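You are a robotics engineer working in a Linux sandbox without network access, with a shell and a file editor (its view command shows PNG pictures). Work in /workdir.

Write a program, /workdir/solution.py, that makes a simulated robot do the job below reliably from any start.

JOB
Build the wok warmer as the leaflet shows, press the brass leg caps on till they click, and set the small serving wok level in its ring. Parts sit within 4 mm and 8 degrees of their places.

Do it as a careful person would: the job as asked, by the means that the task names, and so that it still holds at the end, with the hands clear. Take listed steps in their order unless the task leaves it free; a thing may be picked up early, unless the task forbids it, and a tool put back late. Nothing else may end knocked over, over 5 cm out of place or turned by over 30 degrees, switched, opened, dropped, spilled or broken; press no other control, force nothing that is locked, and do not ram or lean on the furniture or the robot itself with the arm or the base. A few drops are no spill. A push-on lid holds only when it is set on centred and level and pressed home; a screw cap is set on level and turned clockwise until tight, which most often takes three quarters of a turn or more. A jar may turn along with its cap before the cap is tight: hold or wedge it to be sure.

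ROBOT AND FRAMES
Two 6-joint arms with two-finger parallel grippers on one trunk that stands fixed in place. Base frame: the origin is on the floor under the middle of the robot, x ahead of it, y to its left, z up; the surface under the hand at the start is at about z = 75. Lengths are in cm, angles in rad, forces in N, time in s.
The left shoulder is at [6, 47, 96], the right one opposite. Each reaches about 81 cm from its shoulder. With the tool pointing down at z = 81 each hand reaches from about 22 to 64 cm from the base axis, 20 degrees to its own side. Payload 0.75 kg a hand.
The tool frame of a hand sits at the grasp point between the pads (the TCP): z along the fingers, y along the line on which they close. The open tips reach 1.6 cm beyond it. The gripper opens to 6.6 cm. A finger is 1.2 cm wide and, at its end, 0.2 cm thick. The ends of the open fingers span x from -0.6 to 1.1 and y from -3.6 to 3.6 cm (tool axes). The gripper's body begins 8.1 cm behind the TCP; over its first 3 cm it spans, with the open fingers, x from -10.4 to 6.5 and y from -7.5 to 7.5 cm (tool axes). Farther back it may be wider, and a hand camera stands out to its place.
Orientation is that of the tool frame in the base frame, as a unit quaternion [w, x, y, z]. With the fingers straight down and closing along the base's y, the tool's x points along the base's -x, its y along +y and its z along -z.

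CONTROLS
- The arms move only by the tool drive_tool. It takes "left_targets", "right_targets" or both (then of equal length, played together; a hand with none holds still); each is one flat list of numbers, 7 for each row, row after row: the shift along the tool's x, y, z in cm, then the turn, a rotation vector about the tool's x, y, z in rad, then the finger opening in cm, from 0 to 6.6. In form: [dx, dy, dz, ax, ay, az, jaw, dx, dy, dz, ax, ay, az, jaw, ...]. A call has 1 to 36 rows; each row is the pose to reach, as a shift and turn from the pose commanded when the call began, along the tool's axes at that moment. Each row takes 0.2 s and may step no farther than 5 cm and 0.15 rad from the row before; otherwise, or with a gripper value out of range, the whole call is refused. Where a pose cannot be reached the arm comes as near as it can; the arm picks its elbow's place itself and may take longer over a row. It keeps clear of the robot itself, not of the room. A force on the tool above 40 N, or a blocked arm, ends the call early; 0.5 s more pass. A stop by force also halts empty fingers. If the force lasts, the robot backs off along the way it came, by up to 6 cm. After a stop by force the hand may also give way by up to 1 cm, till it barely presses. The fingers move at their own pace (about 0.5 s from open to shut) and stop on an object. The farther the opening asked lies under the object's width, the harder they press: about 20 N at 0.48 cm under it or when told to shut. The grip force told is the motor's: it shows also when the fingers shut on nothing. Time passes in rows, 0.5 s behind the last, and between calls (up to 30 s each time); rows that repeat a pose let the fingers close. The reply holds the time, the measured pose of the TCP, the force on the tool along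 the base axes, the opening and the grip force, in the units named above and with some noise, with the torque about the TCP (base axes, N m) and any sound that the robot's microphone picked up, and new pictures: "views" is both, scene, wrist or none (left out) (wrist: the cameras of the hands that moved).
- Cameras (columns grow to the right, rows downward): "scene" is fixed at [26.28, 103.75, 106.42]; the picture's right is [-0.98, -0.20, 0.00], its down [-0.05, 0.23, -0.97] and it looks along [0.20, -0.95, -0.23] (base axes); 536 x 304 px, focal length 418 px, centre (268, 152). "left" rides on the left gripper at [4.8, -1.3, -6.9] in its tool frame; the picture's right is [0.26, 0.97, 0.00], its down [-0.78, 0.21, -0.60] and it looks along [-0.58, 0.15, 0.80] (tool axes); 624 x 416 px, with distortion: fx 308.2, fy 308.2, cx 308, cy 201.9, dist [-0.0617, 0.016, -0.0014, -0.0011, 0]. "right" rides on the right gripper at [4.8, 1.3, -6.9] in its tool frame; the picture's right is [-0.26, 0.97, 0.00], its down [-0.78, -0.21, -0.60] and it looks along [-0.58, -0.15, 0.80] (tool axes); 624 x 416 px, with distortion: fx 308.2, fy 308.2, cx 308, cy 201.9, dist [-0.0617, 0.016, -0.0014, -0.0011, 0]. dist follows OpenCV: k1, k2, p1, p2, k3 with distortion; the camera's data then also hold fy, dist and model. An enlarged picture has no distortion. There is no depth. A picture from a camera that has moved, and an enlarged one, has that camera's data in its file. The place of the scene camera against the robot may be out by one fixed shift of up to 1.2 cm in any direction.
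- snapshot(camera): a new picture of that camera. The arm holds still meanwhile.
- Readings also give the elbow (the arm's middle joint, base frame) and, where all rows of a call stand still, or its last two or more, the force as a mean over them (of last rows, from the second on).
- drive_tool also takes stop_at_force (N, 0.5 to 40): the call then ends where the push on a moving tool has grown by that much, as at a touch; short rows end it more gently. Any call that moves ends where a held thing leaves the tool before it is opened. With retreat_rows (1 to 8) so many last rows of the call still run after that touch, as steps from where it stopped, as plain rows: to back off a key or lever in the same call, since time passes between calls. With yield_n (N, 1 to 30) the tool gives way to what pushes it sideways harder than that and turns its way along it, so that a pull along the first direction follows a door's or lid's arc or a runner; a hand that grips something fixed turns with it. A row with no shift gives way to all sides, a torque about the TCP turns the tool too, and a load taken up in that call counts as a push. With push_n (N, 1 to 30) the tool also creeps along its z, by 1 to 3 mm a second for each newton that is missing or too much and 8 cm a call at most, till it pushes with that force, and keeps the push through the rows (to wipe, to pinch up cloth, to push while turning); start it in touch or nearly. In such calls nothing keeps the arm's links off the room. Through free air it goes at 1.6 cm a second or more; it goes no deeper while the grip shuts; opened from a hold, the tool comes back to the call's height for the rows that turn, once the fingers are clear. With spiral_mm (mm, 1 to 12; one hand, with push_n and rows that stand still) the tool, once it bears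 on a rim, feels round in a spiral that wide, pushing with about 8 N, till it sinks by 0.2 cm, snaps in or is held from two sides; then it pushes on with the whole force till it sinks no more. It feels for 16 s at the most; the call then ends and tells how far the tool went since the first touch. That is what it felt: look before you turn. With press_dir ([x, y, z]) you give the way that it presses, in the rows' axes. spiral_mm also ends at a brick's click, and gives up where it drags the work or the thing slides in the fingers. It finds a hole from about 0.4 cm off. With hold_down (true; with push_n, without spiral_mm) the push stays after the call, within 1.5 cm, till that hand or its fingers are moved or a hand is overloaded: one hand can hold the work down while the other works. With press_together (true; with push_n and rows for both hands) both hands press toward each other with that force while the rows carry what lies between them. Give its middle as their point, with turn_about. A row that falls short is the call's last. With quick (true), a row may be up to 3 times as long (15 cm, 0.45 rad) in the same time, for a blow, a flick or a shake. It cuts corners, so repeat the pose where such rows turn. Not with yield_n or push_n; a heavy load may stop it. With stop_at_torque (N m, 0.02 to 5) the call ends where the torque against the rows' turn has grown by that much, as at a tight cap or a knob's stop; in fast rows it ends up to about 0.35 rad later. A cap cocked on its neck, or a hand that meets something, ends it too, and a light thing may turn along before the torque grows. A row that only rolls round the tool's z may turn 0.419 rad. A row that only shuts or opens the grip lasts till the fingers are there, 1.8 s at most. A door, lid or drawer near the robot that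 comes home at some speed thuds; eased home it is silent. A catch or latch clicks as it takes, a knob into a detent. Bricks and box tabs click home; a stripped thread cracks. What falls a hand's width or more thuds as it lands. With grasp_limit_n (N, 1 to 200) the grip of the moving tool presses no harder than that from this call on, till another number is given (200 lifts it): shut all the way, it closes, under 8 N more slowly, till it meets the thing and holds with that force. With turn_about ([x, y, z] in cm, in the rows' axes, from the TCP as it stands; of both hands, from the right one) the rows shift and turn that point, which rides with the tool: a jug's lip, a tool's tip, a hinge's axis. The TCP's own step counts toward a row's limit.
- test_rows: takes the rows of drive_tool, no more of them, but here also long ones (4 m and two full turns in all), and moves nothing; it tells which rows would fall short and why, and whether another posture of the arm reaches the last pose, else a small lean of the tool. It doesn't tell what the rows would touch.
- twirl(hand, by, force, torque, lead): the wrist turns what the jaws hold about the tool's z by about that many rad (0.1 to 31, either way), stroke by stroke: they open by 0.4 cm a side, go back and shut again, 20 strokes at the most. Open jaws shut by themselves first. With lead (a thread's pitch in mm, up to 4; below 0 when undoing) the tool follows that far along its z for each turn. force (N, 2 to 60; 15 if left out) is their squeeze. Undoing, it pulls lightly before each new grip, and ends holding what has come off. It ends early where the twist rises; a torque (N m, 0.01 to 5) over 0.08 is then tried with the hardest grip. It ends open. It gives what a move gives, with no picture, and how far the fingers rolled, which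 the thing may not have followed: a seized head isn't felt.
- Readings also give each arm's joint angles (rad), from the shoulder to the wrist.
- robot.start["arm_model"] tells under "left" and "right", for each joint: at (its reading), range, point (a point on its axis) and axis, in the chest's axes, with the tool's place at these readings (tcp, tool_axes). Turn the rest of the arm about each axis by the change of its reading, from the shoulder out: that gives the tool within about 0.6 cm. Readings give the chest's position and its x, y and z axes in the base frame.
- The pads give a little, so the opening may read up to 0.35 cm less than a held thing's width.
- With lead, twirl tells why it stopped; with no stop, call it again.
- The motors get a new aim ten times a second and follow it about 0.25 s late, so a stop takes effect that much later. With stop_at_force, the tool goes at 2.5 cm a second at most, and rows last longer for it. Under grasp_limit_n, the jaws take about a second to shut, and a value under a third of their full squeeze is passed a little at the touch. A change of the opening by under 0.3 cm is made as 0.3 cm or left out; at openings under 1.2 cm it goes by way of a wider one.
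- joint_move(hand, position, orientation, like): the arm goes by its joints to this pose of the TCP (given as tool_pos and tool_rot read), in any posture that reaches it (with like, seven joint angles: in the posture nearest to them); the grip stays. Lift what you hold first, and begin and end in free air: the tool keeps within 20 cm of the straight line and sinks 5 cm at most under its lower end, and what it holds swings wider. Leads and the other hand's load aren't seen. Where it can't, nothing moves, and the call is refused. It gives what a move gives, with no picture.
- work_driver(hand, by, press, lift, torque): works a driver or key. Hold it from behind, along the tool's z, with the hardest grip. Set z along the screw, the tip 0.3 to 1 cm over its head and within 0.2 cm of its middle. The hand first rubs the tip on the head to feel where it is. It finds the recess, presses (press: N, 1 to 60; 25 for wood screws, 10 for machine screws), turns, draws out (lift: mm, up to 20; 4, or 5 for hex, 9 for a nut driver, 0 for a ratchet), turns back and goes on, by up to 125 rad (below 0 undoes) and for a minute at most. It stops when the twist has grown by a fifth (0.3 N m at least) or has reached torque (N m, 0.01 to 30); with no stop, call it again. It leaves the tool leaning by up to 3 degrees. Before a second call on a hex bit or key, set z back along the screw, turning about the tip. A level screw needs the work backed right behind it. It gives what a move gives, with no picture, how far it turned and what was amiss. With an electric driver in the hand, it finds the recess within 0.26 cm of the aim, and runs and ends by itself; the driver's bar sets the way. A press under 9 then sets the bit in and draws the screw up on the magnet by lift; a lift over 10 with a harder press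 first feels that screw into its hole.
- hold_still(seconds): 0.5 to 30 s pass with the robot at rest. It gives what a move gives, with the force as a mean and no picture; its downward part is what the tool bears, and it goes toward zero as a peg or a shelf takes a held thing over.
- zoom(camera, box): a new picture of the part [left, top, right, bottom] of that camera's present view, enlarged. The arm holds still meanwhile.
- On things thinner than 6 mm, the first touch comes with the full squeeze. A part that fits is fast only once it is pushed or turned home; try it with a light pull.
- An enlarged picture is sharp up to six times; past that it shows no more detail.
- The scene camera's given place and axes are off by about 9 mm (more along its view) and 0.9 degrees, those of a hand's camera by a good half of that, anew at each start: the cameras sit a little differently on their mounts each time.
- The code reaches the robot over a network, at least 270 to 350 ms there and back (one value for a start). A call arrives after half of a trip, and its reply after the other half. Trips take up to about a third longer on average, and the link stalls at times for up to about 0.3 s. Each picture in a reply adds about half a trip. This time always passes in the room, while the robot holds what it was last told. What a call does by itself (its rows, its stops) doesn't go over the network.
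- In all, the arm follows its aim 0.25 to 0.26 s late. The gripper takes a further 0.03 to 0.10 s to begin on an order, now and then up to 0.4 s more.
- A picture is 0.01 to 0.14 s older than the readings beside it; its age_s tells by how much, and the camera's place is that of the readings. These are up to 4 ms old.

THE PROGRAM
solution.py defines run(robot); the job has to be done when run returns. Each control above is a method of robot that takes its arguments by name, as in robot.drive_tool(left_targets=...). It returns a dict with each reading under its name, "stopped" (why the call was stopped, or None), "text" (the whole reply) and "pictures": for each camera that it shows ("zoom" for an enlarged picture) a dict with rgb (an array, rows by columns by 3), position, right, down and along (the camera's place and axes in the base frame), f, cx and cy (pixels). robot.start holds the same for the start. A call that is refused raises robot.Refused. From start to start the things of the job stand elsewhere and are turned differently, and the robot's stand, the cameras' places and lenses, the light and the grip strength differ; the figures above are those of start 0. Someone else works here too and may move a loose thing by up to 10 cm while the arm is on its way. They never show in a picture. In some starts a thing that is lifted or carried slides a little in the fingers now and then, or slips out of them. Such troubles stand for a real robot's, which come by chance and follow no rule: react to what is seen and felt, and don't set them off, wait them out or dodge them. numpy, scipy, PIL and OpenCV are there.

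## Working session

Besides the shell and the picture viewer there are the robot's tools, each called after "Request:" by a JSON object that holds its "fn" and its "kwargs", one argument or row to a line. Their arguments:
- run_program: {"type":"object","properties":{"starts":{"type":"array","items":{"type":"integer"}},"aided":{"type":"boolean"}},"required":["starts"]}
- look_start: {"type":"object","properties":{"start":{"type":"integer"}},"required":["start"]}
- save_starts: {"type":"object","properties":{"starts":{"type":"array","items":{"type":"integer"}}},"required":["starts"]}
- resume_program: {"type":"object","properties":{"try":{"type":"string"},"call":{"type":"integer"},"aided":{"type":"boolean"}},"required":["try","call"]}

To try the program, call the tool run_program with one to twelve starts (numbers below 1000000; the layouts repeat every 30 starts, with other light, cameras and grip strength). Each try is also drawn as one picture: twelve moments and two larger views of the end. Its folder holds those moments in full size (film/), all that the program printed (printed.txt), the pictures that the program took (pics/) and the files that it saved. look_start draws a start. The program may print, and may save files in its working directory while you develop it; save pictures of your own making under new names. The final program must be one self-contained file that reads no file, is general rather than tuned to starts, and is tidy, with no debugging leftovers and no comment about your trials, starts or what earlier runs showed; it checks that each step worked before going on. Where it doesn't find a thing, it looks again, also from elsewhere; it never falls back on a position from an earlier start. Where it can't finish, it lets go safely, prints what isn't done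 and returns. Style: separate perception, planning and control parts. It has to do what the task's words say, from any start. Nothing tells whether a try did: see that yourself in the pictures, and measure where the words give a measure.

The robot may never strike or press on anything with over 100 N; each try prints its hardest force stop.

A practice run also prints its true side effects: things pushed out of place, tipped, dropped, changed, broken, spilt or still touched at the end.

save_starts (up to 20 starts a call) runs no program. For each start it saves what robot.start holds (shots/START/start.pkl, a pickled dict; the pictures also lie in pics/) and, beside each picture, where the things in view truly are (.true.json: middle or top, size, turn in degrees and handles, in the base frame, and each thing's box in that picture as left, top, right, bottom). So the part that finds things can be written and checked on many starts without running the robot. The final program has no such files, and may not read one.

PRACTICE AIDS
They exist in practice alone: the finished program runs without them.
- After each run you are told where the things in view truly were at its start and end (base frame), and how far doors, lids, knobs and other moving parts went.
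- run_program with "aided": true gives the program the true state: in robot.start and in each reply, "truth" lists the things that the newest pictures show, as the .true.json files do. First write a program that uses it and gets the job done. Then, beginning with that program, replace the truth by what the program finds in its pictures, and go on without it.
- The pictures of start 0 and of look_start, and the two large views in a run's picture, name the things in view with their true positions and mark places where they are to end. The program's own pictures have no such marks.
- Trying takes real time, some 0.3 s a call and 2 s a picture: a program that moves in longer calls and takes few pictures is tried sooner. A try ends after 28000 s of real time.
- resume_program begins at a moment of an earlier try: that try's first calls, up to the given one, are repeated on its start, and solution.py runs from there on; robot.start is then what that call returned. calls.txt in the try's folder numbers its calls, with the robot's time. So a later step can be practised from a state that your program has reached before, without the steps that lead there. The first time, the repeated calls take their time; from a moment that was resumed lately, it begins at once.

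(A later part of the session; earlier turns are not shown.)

```bash
cd /workdir; cat src/50_vision.py src/55_calibration.py src/60_control.py
```

```text
# ----------------------------------------------------------------------------
# Vision: pictures, and fitting a shape's edges to them
# ----------------------------------------------------------------------------

class View:
    """A picture with the true pose of its camera and the solids of the hands that may be in the way."""

    def __init__(self, picture, camera, hands=(), margin=0.1):
        self.rgb = picture["rgb"]
        self.size = np.array(self.rgb.shape[1::-1])
        self.focal = picture["f"]
        self.centre = np.array([picture["cx"], picture["cy"]]) - 0.5
        self.distortion = np.array(picture.get("dist", np.zeros(5)), float)
        self.camera, self.hands, self.margin = camera, list(hands), margin
        self.blurs = {}

    @property
    def eye(self):
        return self.camera[:3, 3]

    def colours(self, blur=0.8):
        """Logarithms of red, green and blue."""
        if blur not in self.blurs:
            self.blurs[blur] = np.log(cv2.GaussianBlur(self.rgb.astype(np.float32), (0, 0), blur) + 20)
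        return self.blurs[blur]

    def project(self, points):
        """Pixels of points; those beside or behind the camera land far outside the picture."""
        local = (points - self.eye) @ self.camera[:3, :3]
        depth = np.maximum(local[..., 2], 1e-3)
        x, y = np.clip(local[..., 0] / depth, -1.6, 1.6), np.clip(local[..., 1] / depth, -1.6, 1.6)
        k1, k2, p1, p2, _ = self.distortion
        rr = x * x + y * y
        radial = 1 + rr * (k1 + rr * k2)
        return self.centre + self.focal * np.stack([x * radial + 2 * p1 * x * y + p2 * (rr + 2 * x * x),
                                                    y * radial + p1 * (rr + 2 * y * y) + 2 * p2 * x * y], -1)

    def rays(self, pixels):
        normalised = (np.asarray(pixels, float).reshape(-1, 1, 2) - self.centre) / self.focal
        xy = cv2.undistortPoints(normalised, np.eye(3), self.distortion)[:, 0]
        return unit(np.c_[xy, np.ones(len(xy))] @ self.camera[:3, :3].T)

    def on_level(self, pixels, height):
        rays = self.rays(pixels)
        return self.eye + rays * ((height - self.eye[2]) / np.minimum(rays[:, 2], -0.02))[:, None]

    def shows(self, points, solids=()):
        pixels = self.project(points)
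        seen = ((pixels > 3) & (pixels < self.size - 4)).all(1)
        seen[seen] = ~hidden(self.hands, self.eye, points[seen], self.margin)
        seen[seen] = ~hidden(solids, self.eye, points[seen])
        return seen

    def free_pixels(self):
        """Which pixels aren't covered by a hand."""
        width, height = self.size // 4
        far = self.eye + 45 * self.rays(grid(np.arange(height), np.arange(width))[:, ::-1] * 4 + 1.5)
        covered = hidden(self.hands, self.eye, far, self.margin).reshape(height, width).astype(np.uint8)
        return cv2.resize(cv2.dilate(covered, np.ones((3, 3))), self.size, interpolation=cv2.INTER_NEAREST) == 0


def sample(image, pixels):
    """Values of an image at a two-dimensional array of pixels."""
    return cv2.remap(image, pixels.astype(np.float32), None, cv2.INTER_LINEAR, borderMode=cv2.BORDER_REPLICATE)


class Matches:
    """For each visible edge point of a shape, the strongest edges of a view that lie across from it."""

    STEPS = np.arange(-20, 21)
    KEPT, FAINT = 4, 0.012

    def __init__(self, shape, T, twists, spread, view, solids):
        rows = shape.outline(apply(inverse(T), view.eye))
        self.offered = len(rows)
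        rows = rows[view.shows(apply(T, rows[:, :3]), solids)]
        points, tangents, outward = apply(T, rows[:, :3]), rows[:, 3:6] @ T[:3, :3].T, rows[:, 6:9] @ T[:3, :3].T
        self.pixels = view.project(points)
        slopes = np.stack([view.project(points + 0.01 * axis) - self.pixels for axis in np.eye(3)], -1) / 0.01
        along = unit(np.einsum("nij,nj->ni", slopes, tangents))
        self.across = along[:, ::-1] * (1, -1)
        self.across *= np.where(np.einsum("ni,nij,nj->n", self.across, slopes, outward) < 0, -1, 1)[:, None]
        gradient = np.einsum("ni,nij->nj", self.across, slopes)
        self.by_twist = np.hstack([gradient, np.cross(points - T[:3, 3], gradient)])
        self.jacobian = self.by_twist @ twists
        self.doubt = spread * np.linalg.norm(self.jacobian, axis=1)
        self.tolerance = np.maximum(0.7, 0.02 * np.linalg.norm(gradient, axis=1))
        self.offsets = self.strengths = np.zeros((0, self.KEPT))
        if len(points):
            self.search(view, along, rows[:, 9:])

    def search(self, view, along, tints):
        step = np.clip((2.5 * self.doubt + 2 * self.tolerance) / 19, 0.5, 4.0)
        blur = 0.8 * 2 ** int(np.log2(max(np.median(step) / 0.7, 1)))
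        lines = self.pixels[:, None] + (step[:, None] * self.STEPS)[..., None] * self.across[:, None]
        colours = np.mean([sample(view.colours(blur), lines + k * blur * along[:, None]) for k in (-3, -1.5, 0, 1.5, 3)], 0)
        change = (colours[:, :-2] - colours[:, 2:]) * (blur / 1.6 / step)[:, None, None]
        plain = np.hypot(change.mean(-1), 2 * change.std(-1))
        contrast = np.where(tints.any(1)[:, None], np.einsum("nsc,nc->ns", change, tints), plain)
        before, middle, after = contrast[:, :-2], contrast[:, 1:-1], contrast[:, 2:]
        peaks = np.where((middle > before) & (middle >= after), np.maximum(middle, 0), 0)
        exact = self.STEPS[2:-2] + 0.5 * (before - after) / np.minimum(before - 2 * middle + after, -1e-9)
        nearness = np.exp(-0.5 * (step[:, None] * self.STEPS[2:-2] / (2 * self.doubt + 3 * self.tolerance)[:, None]) ** 2)
        best = np.argsort(-peaks * nearness, 1)[:, :self.KEPT]
        peaks = np.take_along_axis(peaks, best, 1)
        self.offsets = np.take_along_axis(np.clip(exact, -20, 20), best, 1) * step[:, None]
        self.strengths = peaks ** 2 / (peaks ** 2 + self.FAINT ** 2) * (0.7 + 0.3 * peaks / (peaks.max(1, keepdims=True) + 1e-9))


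@dataclass
class Fit:
    pose: np.ndarray
    support: float  # share of the visible edges that the pictures bear out
    seen: float  # share of the edges that the best view shows
    information: np.ndarray  # about a twist of the pose


def fit_shape(shape, views, guess, twists, solids=()):
    """The pose near `guess` at which the shape's edges meet those of the views.

    The columns of `twists` are the ways in which the guess may be off by one standard deviation;
    `solids` may hide the shape.
    """
    random = np.random.default_rng(0)
    count = twists.shape[1]
    state = np.zeros(count)
    for spread, tries in ((1.0, 40), (0.3, 16), (0.06, 4)):
        T = twisted(guess, twists @ state)
        moves = transfer(guess[:3, 3], T[:3, 3]) @ twists
        matches = [Matches(shape, T, moves, spread, view, solids) for view in views]
        J, doubt, tolerance, offsets, strengths, by_twist = (
            np.concatenate([getattr(m, name) for m in matches])
            for name in ("jacobian", "doubt", "tolerance", "offsets", "strengths", "by_twist"))
        if len(J) < 12:
            return Fit(guess, 0.0, 0.0, np.zeros((6, 6)))
        products = (J[:, :, None] * J[:, None]).reshape(len(J), -1)
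        steps = random.normal(size=(tries, count)) * spread * (np.arange(tries) > 0)[:, None]
        for softness in (0.45, 0.35, 0.25, 0.17, 0.1, 0.05, 0.02, 0, 0, 0):
            width = np.hypot(softness * doubt, tolerance)
            closeness = strengths * np.exp(-0.5 * ((offsets - (steps @ J.T)[..., None]) / width[:, None]) ** 2)
            weights = 0.3 * closeness / (closeness.sum(-1, keepdims=True) + 0.3) / width[:, None] ** 2
            normal = (weights.sum(-1) @ products).reshape(-1, count, count) + np.eye(count)
            steps = np.linalg.solve(normal, ((weights * offsets).sum(-1) @ J - state)[..., None])[..., 0]
        support = closeness.max(-1)
        best = np.argmax(0.3 * support.sum(1) - 0.5 * ((state + steps) ** 2).sum(1))
        state = state + steps[best]
    return Fit(twisted(guess, twists @ state), support[best].mean(), max(len(m.pixels) / m.offered for m in matches),
               by_twist.T @ (weights[best].sum(-1)[:, None] * by_twist))
# ----------------------------------------------------------------------------
# Perception: finding the base, and calibrating both arms on it
# ----------------------------------------------------------------------------

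TABLE = 75.0


class Map:
    """A level patch of the work area as a picture from above."""

    def __init__(self, x_range, y_range, cell):
        self.cell = cell
        xs, ys = np.arange(*x_range, cell), np.arange(*y_range, cell)
        self.xy = grid(xs, ys).reshape(len(xs), len(ys), 2)

    def points(self, height):
        return np.dstack([self.xy, np.full(self.xy.shape[:2], height)])

    def read(self, view, height):
        """The view's colours at this height, and where the view shows them."""
        pixels = view.project(self.points(height))
        inside = ((pixels > 1) & (pixels < view.size - 2)).all(-1)
        return sample(view.colours(), pixels), inside & (sample(view.free_pixels().astype(np.float32), pixels) > 0.99)

    def annulus(self, inner, outer):
        reach = np.arange(-int(outer / self.cell), int(outer / self.cell) + 1) * self.cell
        radii = np.hypot(reach[:, None], reach)
        return ((radii >= inner) & (radii <= outer)).astype(np.float32)

    def mean(self, values, valid, kernel):
        """Means of the valid values under a kernel, and the share of it that they fill."""
        total, count = (cv2.filter2D(a.astype(np.float32), -1, kernel, borderType=cv2.BORDER_CONSTANT)
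                        for a in (values * valid, valid))
        return total / np.maximum(count, 0.5), count / kernel.sum()

    def peaks(self, score, apart, count, least):
        score, found = score.copy(), []
        while len(found) < count and score.max() > least:
            found.append(self.xy.reshape(-1, 2)[score.argmax()])
            score[np.linalg.norm(self.xy - found[-1], axis=-1) < apart] = -np.inf
        return found


def on_table(x, y, yaw=0.0, height=0.0):
    return shift(x, y, TABLE + height) @ turn_z(yaw)


def best_of(fits):
    return max(fits, key=lambda fit: fit.support)


def find_base(view, tilt):
    """The base anywhere in a view whose camera may be turned wrong by `tilt`; None if it isn't plainly there."""
    area = Map((15, 80), (-35, 50), 0.4)
    colours, valid = area.read(view, TABLE + 1)
    brightness = colours.mean(-1)
    disc, filled = area.mean(brightness, valid, area.annulus(0, 8.5))
    around, _ = area.mean(brightness, valid, area.annulus(11, 13))
    fits = []
    for x, y in area.peaks((around - disc) * (filled > 0.6), 10, 3, 0.2):
        T = on_table(x, y)
        T = fit_shape(RIM, [view], T, freedom(0.5, 0) + freedom((0, 0, 25 * tilt), (tilt, tilt, 0))).pose
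        doubt = freedom((0.2, 0.2, 0.3), (tilt / 2, tilt / 2, 0.1))
        T = best_of([fit_shape(BASE, [view], T @ turn_z(a), doubt) for a in np.arange(7) * np.pi / 14]).pose
        fits += [fit_shape(BASE, [view], T @ turn_z(k * np.pi / 2), doubt / 3) for k in range(4)]
    fits = [fit for fit in fits if fit.support > 0.45 and fit.seen > 0.6]
    return best_of(fits) if fits else None


class Calibration:
    """Fits the errors of both arms to all that their cameras have seen of the base.

    The unknowns are 18 errors for each arm and x, y and yaw of each place that the base has had.
    """

    UNMODELLED = np.array([0.03, 0.03, 0.03, 0.0015, 0.0015, 0.0015])

    def __init__(self, chains):
        self.chains = list(chains)
        self.state = np.zeros(36)
        self.prior = np.tile(1 / Kinematics.ERROR_SPREAD, 2)
        self.covariance = np.diag(self.prior ** -2.0)
        self.sightings = []

    def base_pose(self, index=None):
        index = len(self.state) - 3 if index is None else index
        return on_table(*self.state[index:index + 3])

    def new_place(self, T):
        self.state = np.r_[self.state, T[:2, 3], yaw_of(T)]
        self.prior = np.r_[self.prior, np.zeros(3)]
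        self.covariance = np.pad(self.covariance, (0, 3))

    def jacobian(self, chain, q, index):
        J = np.zeros((6, len(self.state)))
        first = 18 * self.chains.index(chain)
        J[:, first:first + 18] = chain.error_jacobian(q, self.base_pose(index)[:3, 3])
        J[[0, 1, 5], index + np.arange(3)] = -1
        return J

    def doubt(self, chain, q):
        """Twists by which the base may seem to be off in a picture taken at these joint readings."""
        J = self.jacobian(chain, q, len(self.state) - 3)
        return np.linalg.cholesky(J @ self.covariance @ J.T + np.diag(9 * self.UNMODELLED ** 2))

    def add(self, chain, q, fit):
        spread = np.linalg.inv(fit.information + 1e-3 * np.eye(6)) + np.diag(self.UNMODELLED ** 2)
        whitening = np.linalg.inv(np.linalg.cholesky(spread))
        self.sightings.append((chain, q, inverse(chain.camera(q)) @ fit.pose, whitening, len(self.state) - 3))
        for round_ in range(5):
            rows, misses = [np.diag(self.prior)], [self.prior * self.state]
            for chain, q, seen, whitening, index in self.sightings:
                miss = whitening @ difference(chain.camera(q) @ seen, self.base_pose(index))
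                weight = (1 + (round_ > 1) * (miss @ miss) / 16) ** -0.5
                rows.append(weight * whitening @ self.jacobian(chain, q, index))
                misses.append(weight * miss)
            A = np.vstack(rows)
            self.covariance = np.linalg.inv(A.T @ A)
            self.state = self.state - self.covariance @ A.T @ np.concatenate(misses)
            for k, chain in enumerate(self.chains):
                chain.set_errors(self.state[18 * k:18 * k + 18])
# ----------------------------------------------------------------------------
# Control: moving soft, rubbing joints to where they are wanted
# ----------------------------------------------------------------------------

class Trouble(Exception):
    """A step did not go as planned and has to be looked at afresh."""


class Arm:
    """One arm. `aim` is what the motors are told; friction leaves each joint a `BAND` behind it."""

    BAND = np.array([3.0, 13.0, 7.5, 3.0, 3.5, 3.0]) * 1e-3
    STIFFNESS = np.array([43.0, 265.0, 227.0, 10.4, 37.0, 10.4]) * 100  # N cm per rad

    def __init__(self, rig, side):
        self.rig, self.side = rig, side
        self.chain = Kinematics(side, rig.robot.start)
        self.read(rig.robot.start)
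        self.aim, self.way = self.q.copy(), np.zeros(6)
        self.jaw = Hand.WIDEST

    def read(self, reply):
        self.q = self.chain.joints_of_reply(reply)
        self.opening = reply[self.side + "_width"]
        self.force = np.array(reply.get(self.side + "_mean force", reply[self.side + "_wrist_force"]))

    @property
    def pose(self):
        return self.chain.tool(self.q)

    def rows_needed(self, a, b):
        step = difference(self.chain.forward(b), self.chain.forward(a))
        return max(np.linalg.norm(step[:3]) / 4.2, np.linalg.norm(step[3:]) / 0.115, np.abs(b - a).max() / 0.16)

    def send(self, aims, rests=1, **options):
        """Plays joint aims as rows of drive_tool; tells why it ended early, or None."""
        rows, last = [], self.aim
        for aim in aims:
            count = max(int(np.ceil(self.rows_needed(last, aim))), 1)
            rows += [last + (aim - last) * (k + 1) / count for k in range(count)]
            last = aim
        rows += [last] * rests
        while rows:
            origin, targets = inverse(self.chain.forward(self.aim)), []
            for aim in rows[:36]:
                step = origin @ self.chain.forward(aim)
                if np.linalg.norm(rotation_vector(step)) > 2.0:
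                    break
                targets.append([*step[:3, 3], *rotation_vector(step), self.jaw])
            reply = self.rig.call("drive_tool", **{self.side + "_targets": np.ravel(targets).tolist()}, **options)
            self.aim, rows = rows[len(targets) - 1], rows[len(targets):]
            if reply["stopped"] or "out of reach" in reply["text"]:
                self.aim, self.way = self.q.copy(), np.zeros(6)
                return reply["stopped"] or "out of reach"
        return None

    def follow(self, path, pace=1.0, rests=1, free=True, **options):
        """Takes the joints through `path`, leading each by its friction.

        `pace` is the share of the top speed, for all or for each point. After a `free` move, what is left
        between aim and joint is taken as the motors' own error, and the next move starts from it.
        """
        start, last, aim, aims = self.q, self.q, self.aim, []
        for q, speed in zip(path, np.broadcast_to(pace, len(path))):
            moving = np.abs(q - last) > 0.0008
            self.way = np.where(moving, np.sign(q - last), self.way)
            count = max(int(np.ceil(self.rows_needed(last, q) / speed)), 1)
            aims += [np.where(moving, last + (q - last) * (k + 1) / count + self.way * self.BAND, aim) for k in range(count)]
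            last, aim = np.where(moving, q, last), aims[-1]
        stopped = self.send(aims, rests, **options)
        if free and not stopped:
            slid = (np.abs(self.q - start) > 0.002) & (last != start)
            self.aim = np.where(slid, self.q + self.way * self.BAND, np.clip(self.aim, self.q - self.BAND, self.q + self.BAND))
        return stopped

    def move(self, path, pace=1.0, rests=1, **options):
        """Follows a path through free air."""
        stopped = self.follow(path, pace, rests, **options)
        miss = np.linalg.norm(self.pose[:3, 3] - self.chain.tool(path[-1])[:3, 3])
        if stopped or miss > 2.0:
            raise Trouble(f"the {self.side} arm did not arrive ({stopped or 'held back'})")

    def joints_near(self, T, point):
        """Joints that bring a point of the hand to its place at pose T, turning no big joint back by a hair."""
        here = apply(self.pose, point)
        weights = np.repeat([1 / 0.02, 1 / 0.006], 3)
        error = weights * np.r_[apply(T, point) - here, difference(T, self.pose)[3:]]
        J = weights[:, None] * self.chain.jacobian(self.q + self.chain.offsets, here)
        usable = np.ones(6, bool)
        for _ in range(3):
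            step = np.linalg.lstsq(np.vstack([J * usable, np.eye(6) / 0.1]), np.r_[error, np.zeros(6)], rcond=None)[0]
            usable[:3] &= ~((step * self.way < 0) & (np.abs(step) < (0.003, 0.012, 0.012, 0, 0, 0)))[:3]
        return self.q + step * usable

    def creep(self, T, point, **options):
        """A short, slow and exact move."""
        return self.follow([self.joints_near(T, point)], pace=0.12, rests=0, **options)

    def grip(self, opening, **options):
        self.jaw = float(np.clip(opening, 0, Hand.WIDEST))
        self.send([self.aim], **options)


class Rig:
    """The robot: both arms and their cameras."""

    def __init__(self, robot):
        self.robot = robot
        self.left, self.right = Arm(self, "left"), Arm(self, "right")
        self.arms = (self.left, self.right)
        self.reply = robot.start

    def other(self, arm):
        return self.right if arm is self.left else self.left

    def call(self, name, **arguments):
        self.reply = getattr(self.robot, name)(**arguments)
        if "left_tool_pos" in self.reply:
            for arm in self.arms:
                arm.read(self.reply)
        return self.reply

    def view(self, arm, picture, margin=0.08):
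        other = self.other(arm)
        hands = moved(arm.pose, Hand.fingers(arm.opening)) + moved(other.pose, Hand.solids(other.opening))
        return View(picture, arm.chain.camera(arm.q), hands, margin)

    def look(self, arm, margin=0.08):
        arm.send([], rests=1, views="wrist")
        return self.view(arm, self.reply["pictures"][arm.side], margin)
```

```bash
cd /workdir; cat src/70_world.py; cat dev/lib.py dev/hdr.py dev/layouts.py dev/sheet.py dev/mk.sh; ls start0/pics; cat shots/0/pics/000_scene.true.json | head -c 2500
```

```text
# ----------------------------------------------------------------------------
# Planning: what is where, and paths that keep clear of it
# ----------------------------------------------------------------------------

@dataclass(eq=False)
class Thing:
    shape: Shape
    pose: np.ndarray
    mounted: bool = False

    @property
    def centre(self):
        return apply(self.pose, self.shape.middle)

    @property
    def cloud(self):
        return apply(self.pose, self.shape.cloud)

    @property
    def solids(self):
        return moved(self.pose, self.shape.solids)


class World:
    """The things found so far. Until the table has been surveyed, all below `unknown_top` counts as taken."""

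    BACK = 69.0

    def __init__(self):
        self.things, self.boards = [], []
        self.unknown_top = TABLE + 12.0

    def floor(self, points, margin=0.0):
        heights = np.full(points.shape[:-1], TABLE)
        for board in self.boards:
            local = apply(inverse(board.pose), points)
            heights[(np.abs(local[..., :2]) < board.shape.half + margin).all(-1)] = TABLE + Board.THICKNESS
        return heights

    def solids(self, *left_out):
        return [solid for thing in self.things if thing not in left_out for solid in thing.solids]

    def obstacles(self, *left_out):
        return Obstacles(self, [thing.cloud for thing in self.things + self.boards if thing not in left_out])


class Obstacles:
    """Distances from a hand, or from what it holds, to the things of the world as they lie now."""

    FAR = 2.5

    def __init__(self, world, clouds):
        self.world = world
        self.points = np.vstack([np.zeros((1, 3))] + clouds)
        self.tree = cKDTree(self.points)
        self.top = self.points[:, 2].max()

    def over_floor(self, points):
        floor = np.maximum(self.world.floor(points, 0.1), self.world.unknown_top)
        back = self.world.BACK + 0.25 * (points[:, 2] - TABLE) - points[:, 0]
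        return min((points[:, 2] - floor).min(), back.min(), points[:, 0].min() - 14.0)

    def gap(self, T, solids):
        """From solids that ride with the pose T to the nearest thing."""
        gap = self.FAR
        for place, hull in moved(T, solids):
            corners = apply(place, hull.corners)
            low, high = corners.min(0) - gap, corners.max(0) + gap
            if low[2] < self.top:
                near = self.points[((self.points > low) & (self.points < high)).all(1)]
                gap = hull.distance(apply(inverse(place), near)).min(initial=gap)
        return gap

    def hand(self, T, opening):
        corners = np.vstack([apply(place, hull.corners) for place, hull in moved(T, Hand.solids(opening))])
        return min(self.over_floor(corners), self.gap(T, Hand.solids(opening)))

    def load(self, points):
        near = points[points[:, 2] < self.top + self.FAR]
        gap = self.tree.query(near, distance_upper_bound=self.FAR)[0].min(initial=self.FAR)
        return min(self.over_floor(points), gap)


HAND_BALLS = np.array([(0, 0, -0.5, 4.2), (0, 4, -5, 3.6), (0, -4, -5, 3.6), (0, 5.5, -8.6, 3.2), (0, -5.5, -8.6, 3.2),
                       (4.6, 0, -8.2, 3.0), (-7, 0, -11.5, 4.6), (0, 0, -11, 4.0), (0, 0, -16, 4.5)])


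def arm_balls(chain, q):
    """Balls (x, y, z, radius) that wrap an arm."""
    links = chain.links(q)
    shoulder, elbow, wrist = (links[k][:3, 3] for k in (1, 2, 3))
    return np.vstack([np.c_[apply(links[5] @ shift(z=chain.HAND), HAND_BALLS[:, :3]), HAND_BALLS[:, 3]],
                      np.c_[np.linspace(shoulder, elbow, 5), np.full(5, 6.5)],
                      np.c_[np.linspace(elbow, wrist, 6)[1:], np.full(5, 5.0)]])


def balls_gap(a, b):
    return (np.linalg.norm(a[:, None, :3] - b[:, :3], axis=-1) - a[:, None, 3] - b[:, 3]).min()


def straight(A, B, step=1.5):
    """Poses from A (left out) to B along a line."""
    twist = difference(B, A)
    count = int(np.ceil(max(np.linalg.norm(twist[:3]) / step, np.linalg.norm(twist[3:]) / 0.08, 1e-6)))
    return np.array([twisted(A, twist * (k + 1) / count) for k in range(count)])


def view_pose(chain, target, distance, facing, pitch, pixel=(310, 115)):
    """The pose of a hand whose camera has the target at this distance and pixel."""
    T = tool_pose((0, 0, 0), facing, pitch)
    ray = unit([pixel[0] - 308, pixel[1] - 202, 308])
    return pose(target - apply(T @ chain.mount, ray * distance)) @ T


class Router:
    """Paths for one arm, with its load if it has one, past the things and the other arm."""

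    MARGIN = 1.2

    def __init__(self, arm, other, obstacles, load=None):
        self.arm, self.chain, self.obstacles = arm, arm.chain, obstacles
        self.other = arm_balls(other.chain, other.q)
        self.load = None if load is None else load[::max(len(load) // 400, 1)]

    def clearance(self, q):
        T = self.chain.tool(q)
        gap = min(self.obstacles.hand(T, self.arm.opening), balls_gap(arm_balls(self.chain, q), self.other) - 1.5)
        return gap if self.load is None else min(gap, self.obstacles.load(apply(T, self.load)))

    def allows(self, T):
        return self.chain.slack(T) > 0.02 and self.clearance(self.chain.joints(T)) > self.MARGIN

    def is_clear(self, a, b):
        """Whether the joints can go from a to b; close to the ends it may be as tight as they are."""
        count = int(3 * self.arm.rows_needed(a, b)) + 2
        steps = np.linspace(a, b, count + 1)
        ends = [(self.chain.tool(q)[:3, 3], self.clearance(q) - 0.15) for q in (a, b)]
        for k in sorted(range(1, count), key=lambda k: -(k & -k)):
            position = self.chain.tool(steps[k])[:3, 3]
            needed = min(self.MARGIN, *(gap + 0.1 * np.linalg.norm(position - end) for end, gap in ends))
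            if self.clearance(steps[k]) < needed:
                return False
        return True

    def above(self, q, height):
        """Joints of a pose higher by `height`, drawn toward the shoulder as far as that needs."""
        T = self.chain.tool(q)
        inward = unit((self.chain.shoulder - T[:3, 3]) * (1, 1, 0))
        for drawn in (0, 2, 4, 7, 11):
            higher = pose(height * UP + drawn * inward) @ T
            if self.chain.slack(higher) > 0.02:
                return self.chain.joints(higher)
        return q

    def route(self, goal):
        """Joint waypoints to the pose `goal`, or None."""
        a, b = self.arm.q, self.chain.joints(goal)
        for rise, fall in ((0, 0), (4, 0), (0, 4), (4, 4), (9, 4), (4, 9), (9, 9), (15, 9), (9, 15), (16, 16)):
            stops = [a] + [self.above(q, h) for q, h in ((a, rise), (b, fall)) if h] + [b]
            if all(self.is_clear(p, q) for p, q in zip(stops, stops[1:])):
                return stops[1:]
        home = self.chain.joints(rest_pose(self.chain))
        for rise, fall in ((0, 0), (6, 6), (14, 14)):
            stops = [a, self.above(a, rise), home, self.above(b, fall), b]
            if all(self.is_clear(p, q) for p, q in zip(stops, stops[1:])):
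                return stops[1:]
        return None


def rest_pose(chain):
    return tool_pose((34, -chain.sign * 36, 103), chain.sign * 0.4, 0.2)
import glob,sys,os
exec(open('/workdir/dev/hdr.py').read())
for _f in sorted(glob.glob('/workdir/src/[1-9]*.py')): exec(compile(open(_f).read(),_f,'exec'))
def overlay(view,items,scale=1,crop=None,gamma=.7,solids=()):
    im=(255*(view.rgb/255.)**gamma).astype(np.uint8);o=np.zeros(2)
    if crop is not None:
        P=np.vstack([view.project(apply(T,s.outline(apply(inverse(T),view.eye))[:,:3])) for s,T in items[:1]])
        c=(P.max(0)+P.min(0))/2;h=(P.max(0)-P.min(0)).max()*.6+4;scale=crop/2/h;o=c-h;size=(crop,crop)
    else: size=tuple((view.size*scale).astype(int))
    im=cv2.warpAffine(im,np.array([[scale,0,-o[0]*scale],[0,scale,-o[1]*scale]]),size,flags=cv2.INTER_CUBIC)
    for k,(s,T) in enumerate(items):
        X=apply(T,s.outline(apply(inverse(T),view.eye))[:,:3]);X=X[view.shows(X,solids)]
        for u in (view.project(X)-o)*scale: cv2.circle(im,tuple(np.round(u*8).astype(int)),8,[(255,0,0),(0,255,0),(0,255,255)][k%3],-1,cv2.LINE_AA,3)
    return im
def sheet(ims,cols,name='/workdir/m.png',labels=None):
    h=max(i.shape[0] for i in ims);w=max(i.shape[1] for i in ims);M=np.zeros((-(-len(ims)//cols)*h,cols*w,3),np.uint8)
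    for k,i in enumerate(ims):
        r,c=divmod(k,cols);M[r*h:r*h+i.shape[0],c*w:c*w+i.shape[1]]=i
        if labels: cv2.putText(M,str(labels[k]),(c*w+3,r*h+13),0,.45,(255,255,0),1)
    cv2.imwrite(name,M[...,::-1])
def old_view(e):
    hands=[]
    for side,T in e['tools'].items():
        hands+=moved(e['T']@inverse(e['mount']),Hand.fingers(e['widths'][side])) if side==e['side'] else moved(T,Hand.solids(e['widths'][side]))
    return View(e['pic'],e['T'],hands)
def load(run): return pickle.load(open(glob.glob('/workdir/runs/%s*'%run)[0]+'/log.pkl','rb'))
import numpy as np, cv2, pickle, time
from dataclasses import dataclass
from scipy.spatial import ConvexHull, cKDTree
from scipy.spatial.transform import Rotation
from scipy.optimize import least_squares
np.set_printoptions(precision=3,suppress=True,linewidth=170)
import json,numpy as np,pickle
def things(s):
    seen={}
    for c in ['scene','left','right']:
        for t in json.load(open(f'/workdir/shots/{s}/pics/000_{c}.true.json'))['things']: seen[(t['name'],tuple(t['centre']))]=t
    return list(seen.values())
if __name__=='__main__':
  for s in range(30):
    T=things(s);g=lambda n:[t for t in T if t['name'].endswith(n)]
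    b=g('base')[0];c=np.array(b['centre'][:2]);R=lambda p:np.hypot(p[0]-6,p[1]+47);L=lambda p:np.hypot(p[0]-6,p[1]-47)
    legs=[t['centre'] for t in g('warmer leg')]
    print(s,c,b['yaw'],'R%.0f L%.0f'%(R(c),L(c)),'legs y %.0f..%.0f R%.0f'%(min(l[1] for l in legs),max(l[1] for l in legs),max(map(R,legs))),len(legs),'caps R',[int(R(t['centre'])) for t in g('cap')],'ring',[t['centre'][:2] for t in g('ring')],'wok',[t['centre'][:2] for t in g('serving wok')])
import pickle,cv2,numpy as np,sys,glob,re
d=glob.glob('/workdir/runs/%s*'%sys.argv[1])[0];pat=sys.argv[2];cols=int(sys.argv[3]);sc=float(sys.argv[4])
L=pickle.load(open(d+'/log.pkl','rb'));ims=[]
for i,e in enumerate(L):
    if 'pic' in e and re.search(pat,'%d:%s'%(i,e['tag'])):
        im=cv2.resize(e['pic']['rgb'],(int(624*sc),int(416*sc)),interpolation=cv2.INTER_AREA);cv2.putText(im,'%d:%s'%(i,e['tag']),(4,14),0,.5,(255,255,0),1);ims.append(im)
while len(ims)%cols: ims.append(ims[0]*0)
cv2.imwrite('/workdir/m.png',np.vstack([np.hstack(ims[i:i+cols]) for i in range(0,len(ims),cols)])[...,::-1])
#!/bin/sh
cd /workdir/dev; cat hdr.py ../src/10_geometry.py ../src/20_kinematics.py ctl1.py cal19.py $1 > ../solution.py
000_left.json
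000_left.png
000_right.json
000_right.png
000_scene.json
000_scene.png
{"time_s": 0.0, "things": [{"name": "iron warmer base", "centre": [43.5, 17.0, 76.1], "size": [19.6, 19.6, 2.2], "yaw": 16.0, "tilt": 0, "foot_top_z": [75.0, 77.2], "box": [235, 173, 324, 207]}, {"name": "burner holder", "centre": [41.6, -2.5, 77.2], "size": [5.7, 5.7, 2.6], "yaw": -87.0, "tilt": 0, "foot_top_z": [75.9, 78.5], "box": [290, 153, 311, 168]}, {"name": "blue fuel cell", "centre": [42.0, -11.4, 77.6], "size": [5.0, 5.0, 3.4], "yaw": -87.0, "tilt": 0, "foot_top_z": [75.9, 79.3], "box": [295, 144, 312, 158]}, {"name": "brass flame collar", "centre": [35.4, -20.5, 76.5], "size": [5.8, 5.8, 1.2], "yaw": 162.0, "tilt": 0, "foot_top_z": [75.9, 77.1], "box": [320, 145, 339, 153]}, {"name": "green wind plate", "centre": [52.2, -4.0, 78.7], "size": [7.0, 0.3, 5.6], "yaw": 3.0, "tilt": 0, "foot_top_z": [75.9, 81.5], "box": [250, 141, 276, 159]}, {"name": "green wind plate", "centre": [52.5, -10.9, 78.7], "size": [7.0, 0.3, 5.6], "yaw": 3.0, "tilt": 0, "foot_top_z": [75.9, 81.5], "box": [255, 136, 279, 153]}, {"name": "green wind plate", "centre": [52.8, -17.9, 78.7], "size": [7.0, 0.3, 5.6], "yaw": 3.0, "tilt": 0, "foot_top_z": [75.9, 81.5], "box": [260, 132, 283, 148]}, {"name": "warmer leg", "centre": [61.1, -1.5, 80.6], "size": [1.4, 1.4, 9.4], "yaw": -87.0, "tilt": 0, "foot_top_z": [75.9, 85.3], "box": [226, 128, 231, 159]}, {"name": "warmer leg", "centre": [61.3, -7.5, 80.6], "size": [1.4, 1.4, 9.4], "yaw": -87.0, "tilt": 0, "foot_top_z": [75.9, 85.3], "box": [231, 125, 237, 154]}, {"name": "warmer leg", "centre": [61.6, -13.5, 80.6], "size": [1.4, 1.4, 9.4], "yaw": -87.0, "tilt": 0, "foot_top_z": [75.9, 85.3], "box": [236, 121, 242, 149]}, {"name": "warmer leg", "centre": [61.9, -19.5, 80.6],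 "size": [1.4, 1.4, 9.4], "yaw": -87.0, "tilt": 0, "foot_top_z": [75.9, 85.3], "box": [241, 118, 246, 145]}, {"name": "black wok ring", "centre": [36.5, 43.5, 77.4], "size": [17.8, 17.8, 0.6], "yaw": -89.0, "tilt": 0, "foot_top_z": [77.1, 77.7], "box": [234, 211, 349, 263]}, {"name": "small serving wok", "centre": [57.0, 44.0, 79.0], "size": [22.6, 16.7, 6.3], "yaw": -89.0, "tilt": 0, "foot_top_z": [75.9, 82.1], "box": [112, 178, 219, 241]}, {"name": "brass leg cap", "centre": [33.7, -11.4, 76.6], "size": [1.6, 1.6, 1.4], "yaw": 150.0, "tilt": 0, "foot_top_z": [75.9, 77.2]}, {"name": "brass leg cap", "centre": [26.7, -1.1, 75.7], "size": [1.6, 1.6, 1.4], "yaw": 151.0, "tilt": 180, "foot_top_z": [75.0, 76.3], "box": [354, 167, 361, 174]}, {"name": "brass leg cap
```

View /workdir/start0/pics/000_scene.png

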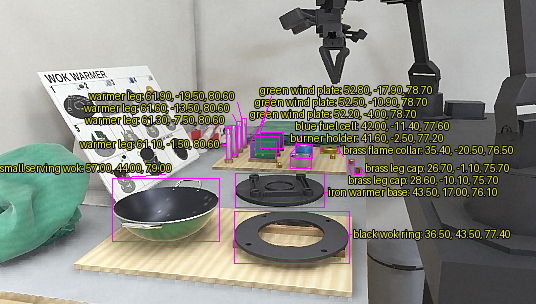

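View /workdir/start0/pics/000_right.png

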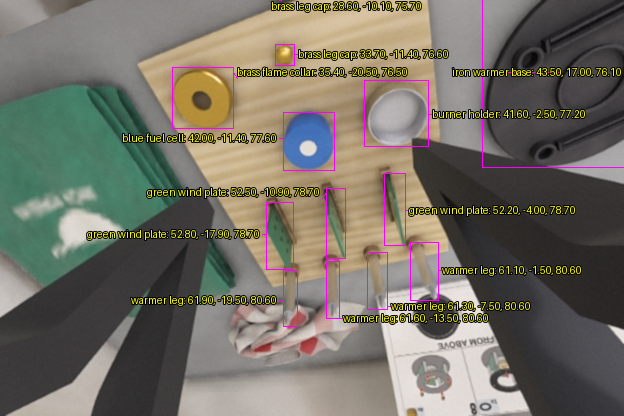

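View /workdir/start0/pics/000_left.png

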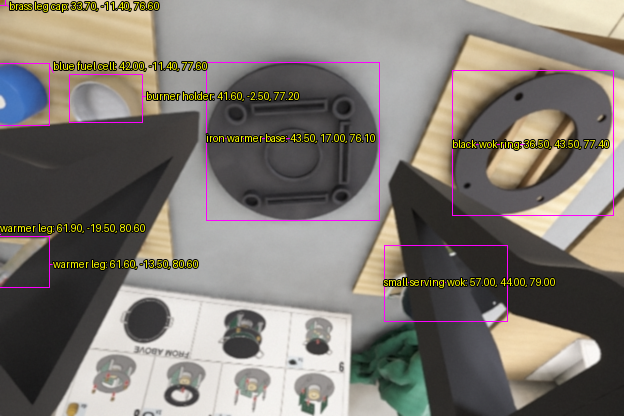

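```bash
cd /workdir; df -h . | tail -1; du -sh runs shots; ls runs; ls runs/013*/ runs/013*/pics | head -30; head -12 runs/013*/calls.txt | cut -c1-200; cat runs/013*/pics/$(ls runs/013*/pics | grep json | sed -n 4p) | head -c 900; echo; cat dev/ctl1.py | head -70; free -g
```

```text
/dev/vda        252G  1.8G   80G   3% /
281M	runs
88M	shots
002_start11
004_start2
005_start0
006_start19
007_start19
008_start19
009_start0
009_start11
009_start19
010_start11
010_start19
011_start19
012_start19
013_start19
runs/013_start19/:
calls.txt
film
film.png
log.pkl
pics
printed.txt
solution.py

runs/013_start19/pics:
000_left.json
000_left.png
000_right.json
000_right.png
000_scene.json
000_scene.png
006_right.json
006_right.png
014_right.json
014_right.png
022_zoom.json
022_zoom.png
023_right.json
023_right.png
027_zoom.json
027_zoom.png
028_right.json
028_right.png
045_right.json
045_right.png
1 2.4 s drive_tool
2 5.8 s drive_tool
3 7.3 s drive_tool
4 9.9 s drive_tool
5 10.2 s snapshot
6 11.8 s drive_tool
7 13.1 s drive_tool
8 14.3 s drive_tool
9 16.2 s drive_tool
10 17.4 s drive_tool
11 17.8 s snapshot
12 19.4 s drive_tool
{"position": [56.2, -24.21, 95.5], "right": [-0.2346, 0.9702, 0.06], "down": [0.4005, 0.0402, 0.9154], "along": [0.8858, 0.2387, -0.398], "f": 308.2, "cx": 308.0, "cy": 201.9, "fy": 308.2, "dist": [-0.0617, 0.016, -0.0014, -0.0011, 0], "model": "radial", "age_s": 0.047}
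class Arm:
    BAND = np.array([3.0, 13.0, 8.0, 3.0, 3.5, 3.0]) * 1e-3
    def __init__(self, robot, side):
        self.robot, self.side = robot, side
        self.kin = Kinematics(side, robot.start)
        self.band = self.BAND.copy()
        self.read(robot.start)
        self.aim = self.q.copy()
        self.way = np.zeros(6)
        self.jaw = 6.6
    def read(self, reply):
        self.reply = reply
        self.q = self.kin.joints_of_reply(reply)
        self.width = reply[self.side + "_width"]
        self.force = np.array(reply.get(self.side + "_mean force", reply[self.side + "_wrist_force"]))
    @property
    def pose(self): return self.kin.tool(self.q)
    def send(self, aims, hold=1, **options):
        poses=[self.kin.forward(q) for q in aims]
        poses+=[poses[-1]]*hold; aims=list(aims)+[aims[-1]]*hold
        while poses:
            origin=inverse(self.kin.forward(self.aim)); rows=[]
            for T in poses[:36]:
                D=origin@T; w=rotation_vector(D)
                if np.linalg.norm(w)>2.8: break
                rows.append([*D[:3,3],*w,self.jaw])
            n=len(rows)
            reply=self.robot.drive_tool(**{self.side+"_targets":[float(v) for r in rows for v in r]},**options)
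            self.read(reply); self.aim=np.array(aims[n-1]); poses=poses[n:]; aims=aims[n:]
            if reply['stopped'] or 'out of reach' in reply['text']: print('STOP',reply['stopped'],reply['text'][-400:]); break
        return reply
    def follow(self, qs, free=True, hold=1, dead=0.0012, **options):
        q0=self.q.copy(); way=self.way.copy(); aims=[]; last=q0.copy(); aim=self.aim.copy()
        for q in qs:
            moving=np.abs(q-last)>dead
            way=np.where(moving,np.sign(q-last),way); last=np.where(moving,q,last)
            aim=np.where(moving,q+way*self.band,aim); aims.append(aim)
        dense=[];prev=self.aim
        for a in aims:
            d=difference(self.kin.forward(a),self.kin.forward(prev))
            n=int(np.ceil(max(np.linalg.norm(d[:3])/4.5,np.linalg.norm(d[3:])/0.135,1e-6)))
            dense+=[prev+(a-prev)*(k+1)/n for k in range(n)];prev=a
        reply=self.send(dense,hold,**options)
        if free:
            moved=(np.abs(self.q-q0)>0.002)&(last!=q0)
            surprise=self.aim-self.q-way*self.band
            flipped=moved&(way*self.way<0)&(np.abs(self.q-q0).max()<0.15)
            self.band=np.clip(self.band+0.15*flipped*way*surprise,0.5*self.BAND,2*self.BAND)
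            self.aim=np.where(moved,self.q+way*self.band,np.clip(self.aim,self.q-self.band,self.q+self.band))
        self.way=way
        return reply
    def line(self,T,step=2.5,**k):
        A=self.pose;d=difference(T,A)
        n=int(np.ceil(max(np.linalg.norm(d[:3])/step,np.linalg.norm(d[3:])/0.11,1e-6)))
        Ts=np.array([twisted(A,d*(i+1)/n) for i in range(n)])
        assert self.kin.slack(Ts).min()>-0.02,('unreachable',self.kin.slack(Ts))
        return self.follow(self.kin.joints(Ts),**k)
    def swing(self,T,**k):
        q=self.kin.joints(T);assert self.kin.slack(T)>0,('unreachable',q)
        n=int(np.ceil(np.abs(q-self.q).max()/0.12))
        return self.follow([self.q+(q-self.q)*(i+1)/n for i in range(n)],**k)
    def settle(self,T,tol=0.07,tries=5):
        errs=[]
        for i in range(tries+1):
            d=difference(self.pose,T);errs.append(d[:3].round(2).tolist())
            if np.linalg.norm(d[:3])<tol or i==tries: break
            self.line(T)
        print('settle',errs,np.degrees(d[3:]).round(2),(self.band*1000).round(1))
    def grip(self,jaw,**k):
        self.jaw=jaw;return self.send([self.aim],1,**k)
               total        used        free      shared  buff/cache   available
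Mem:               3           0           3           0           0           3
Swap:              0           0           0
```

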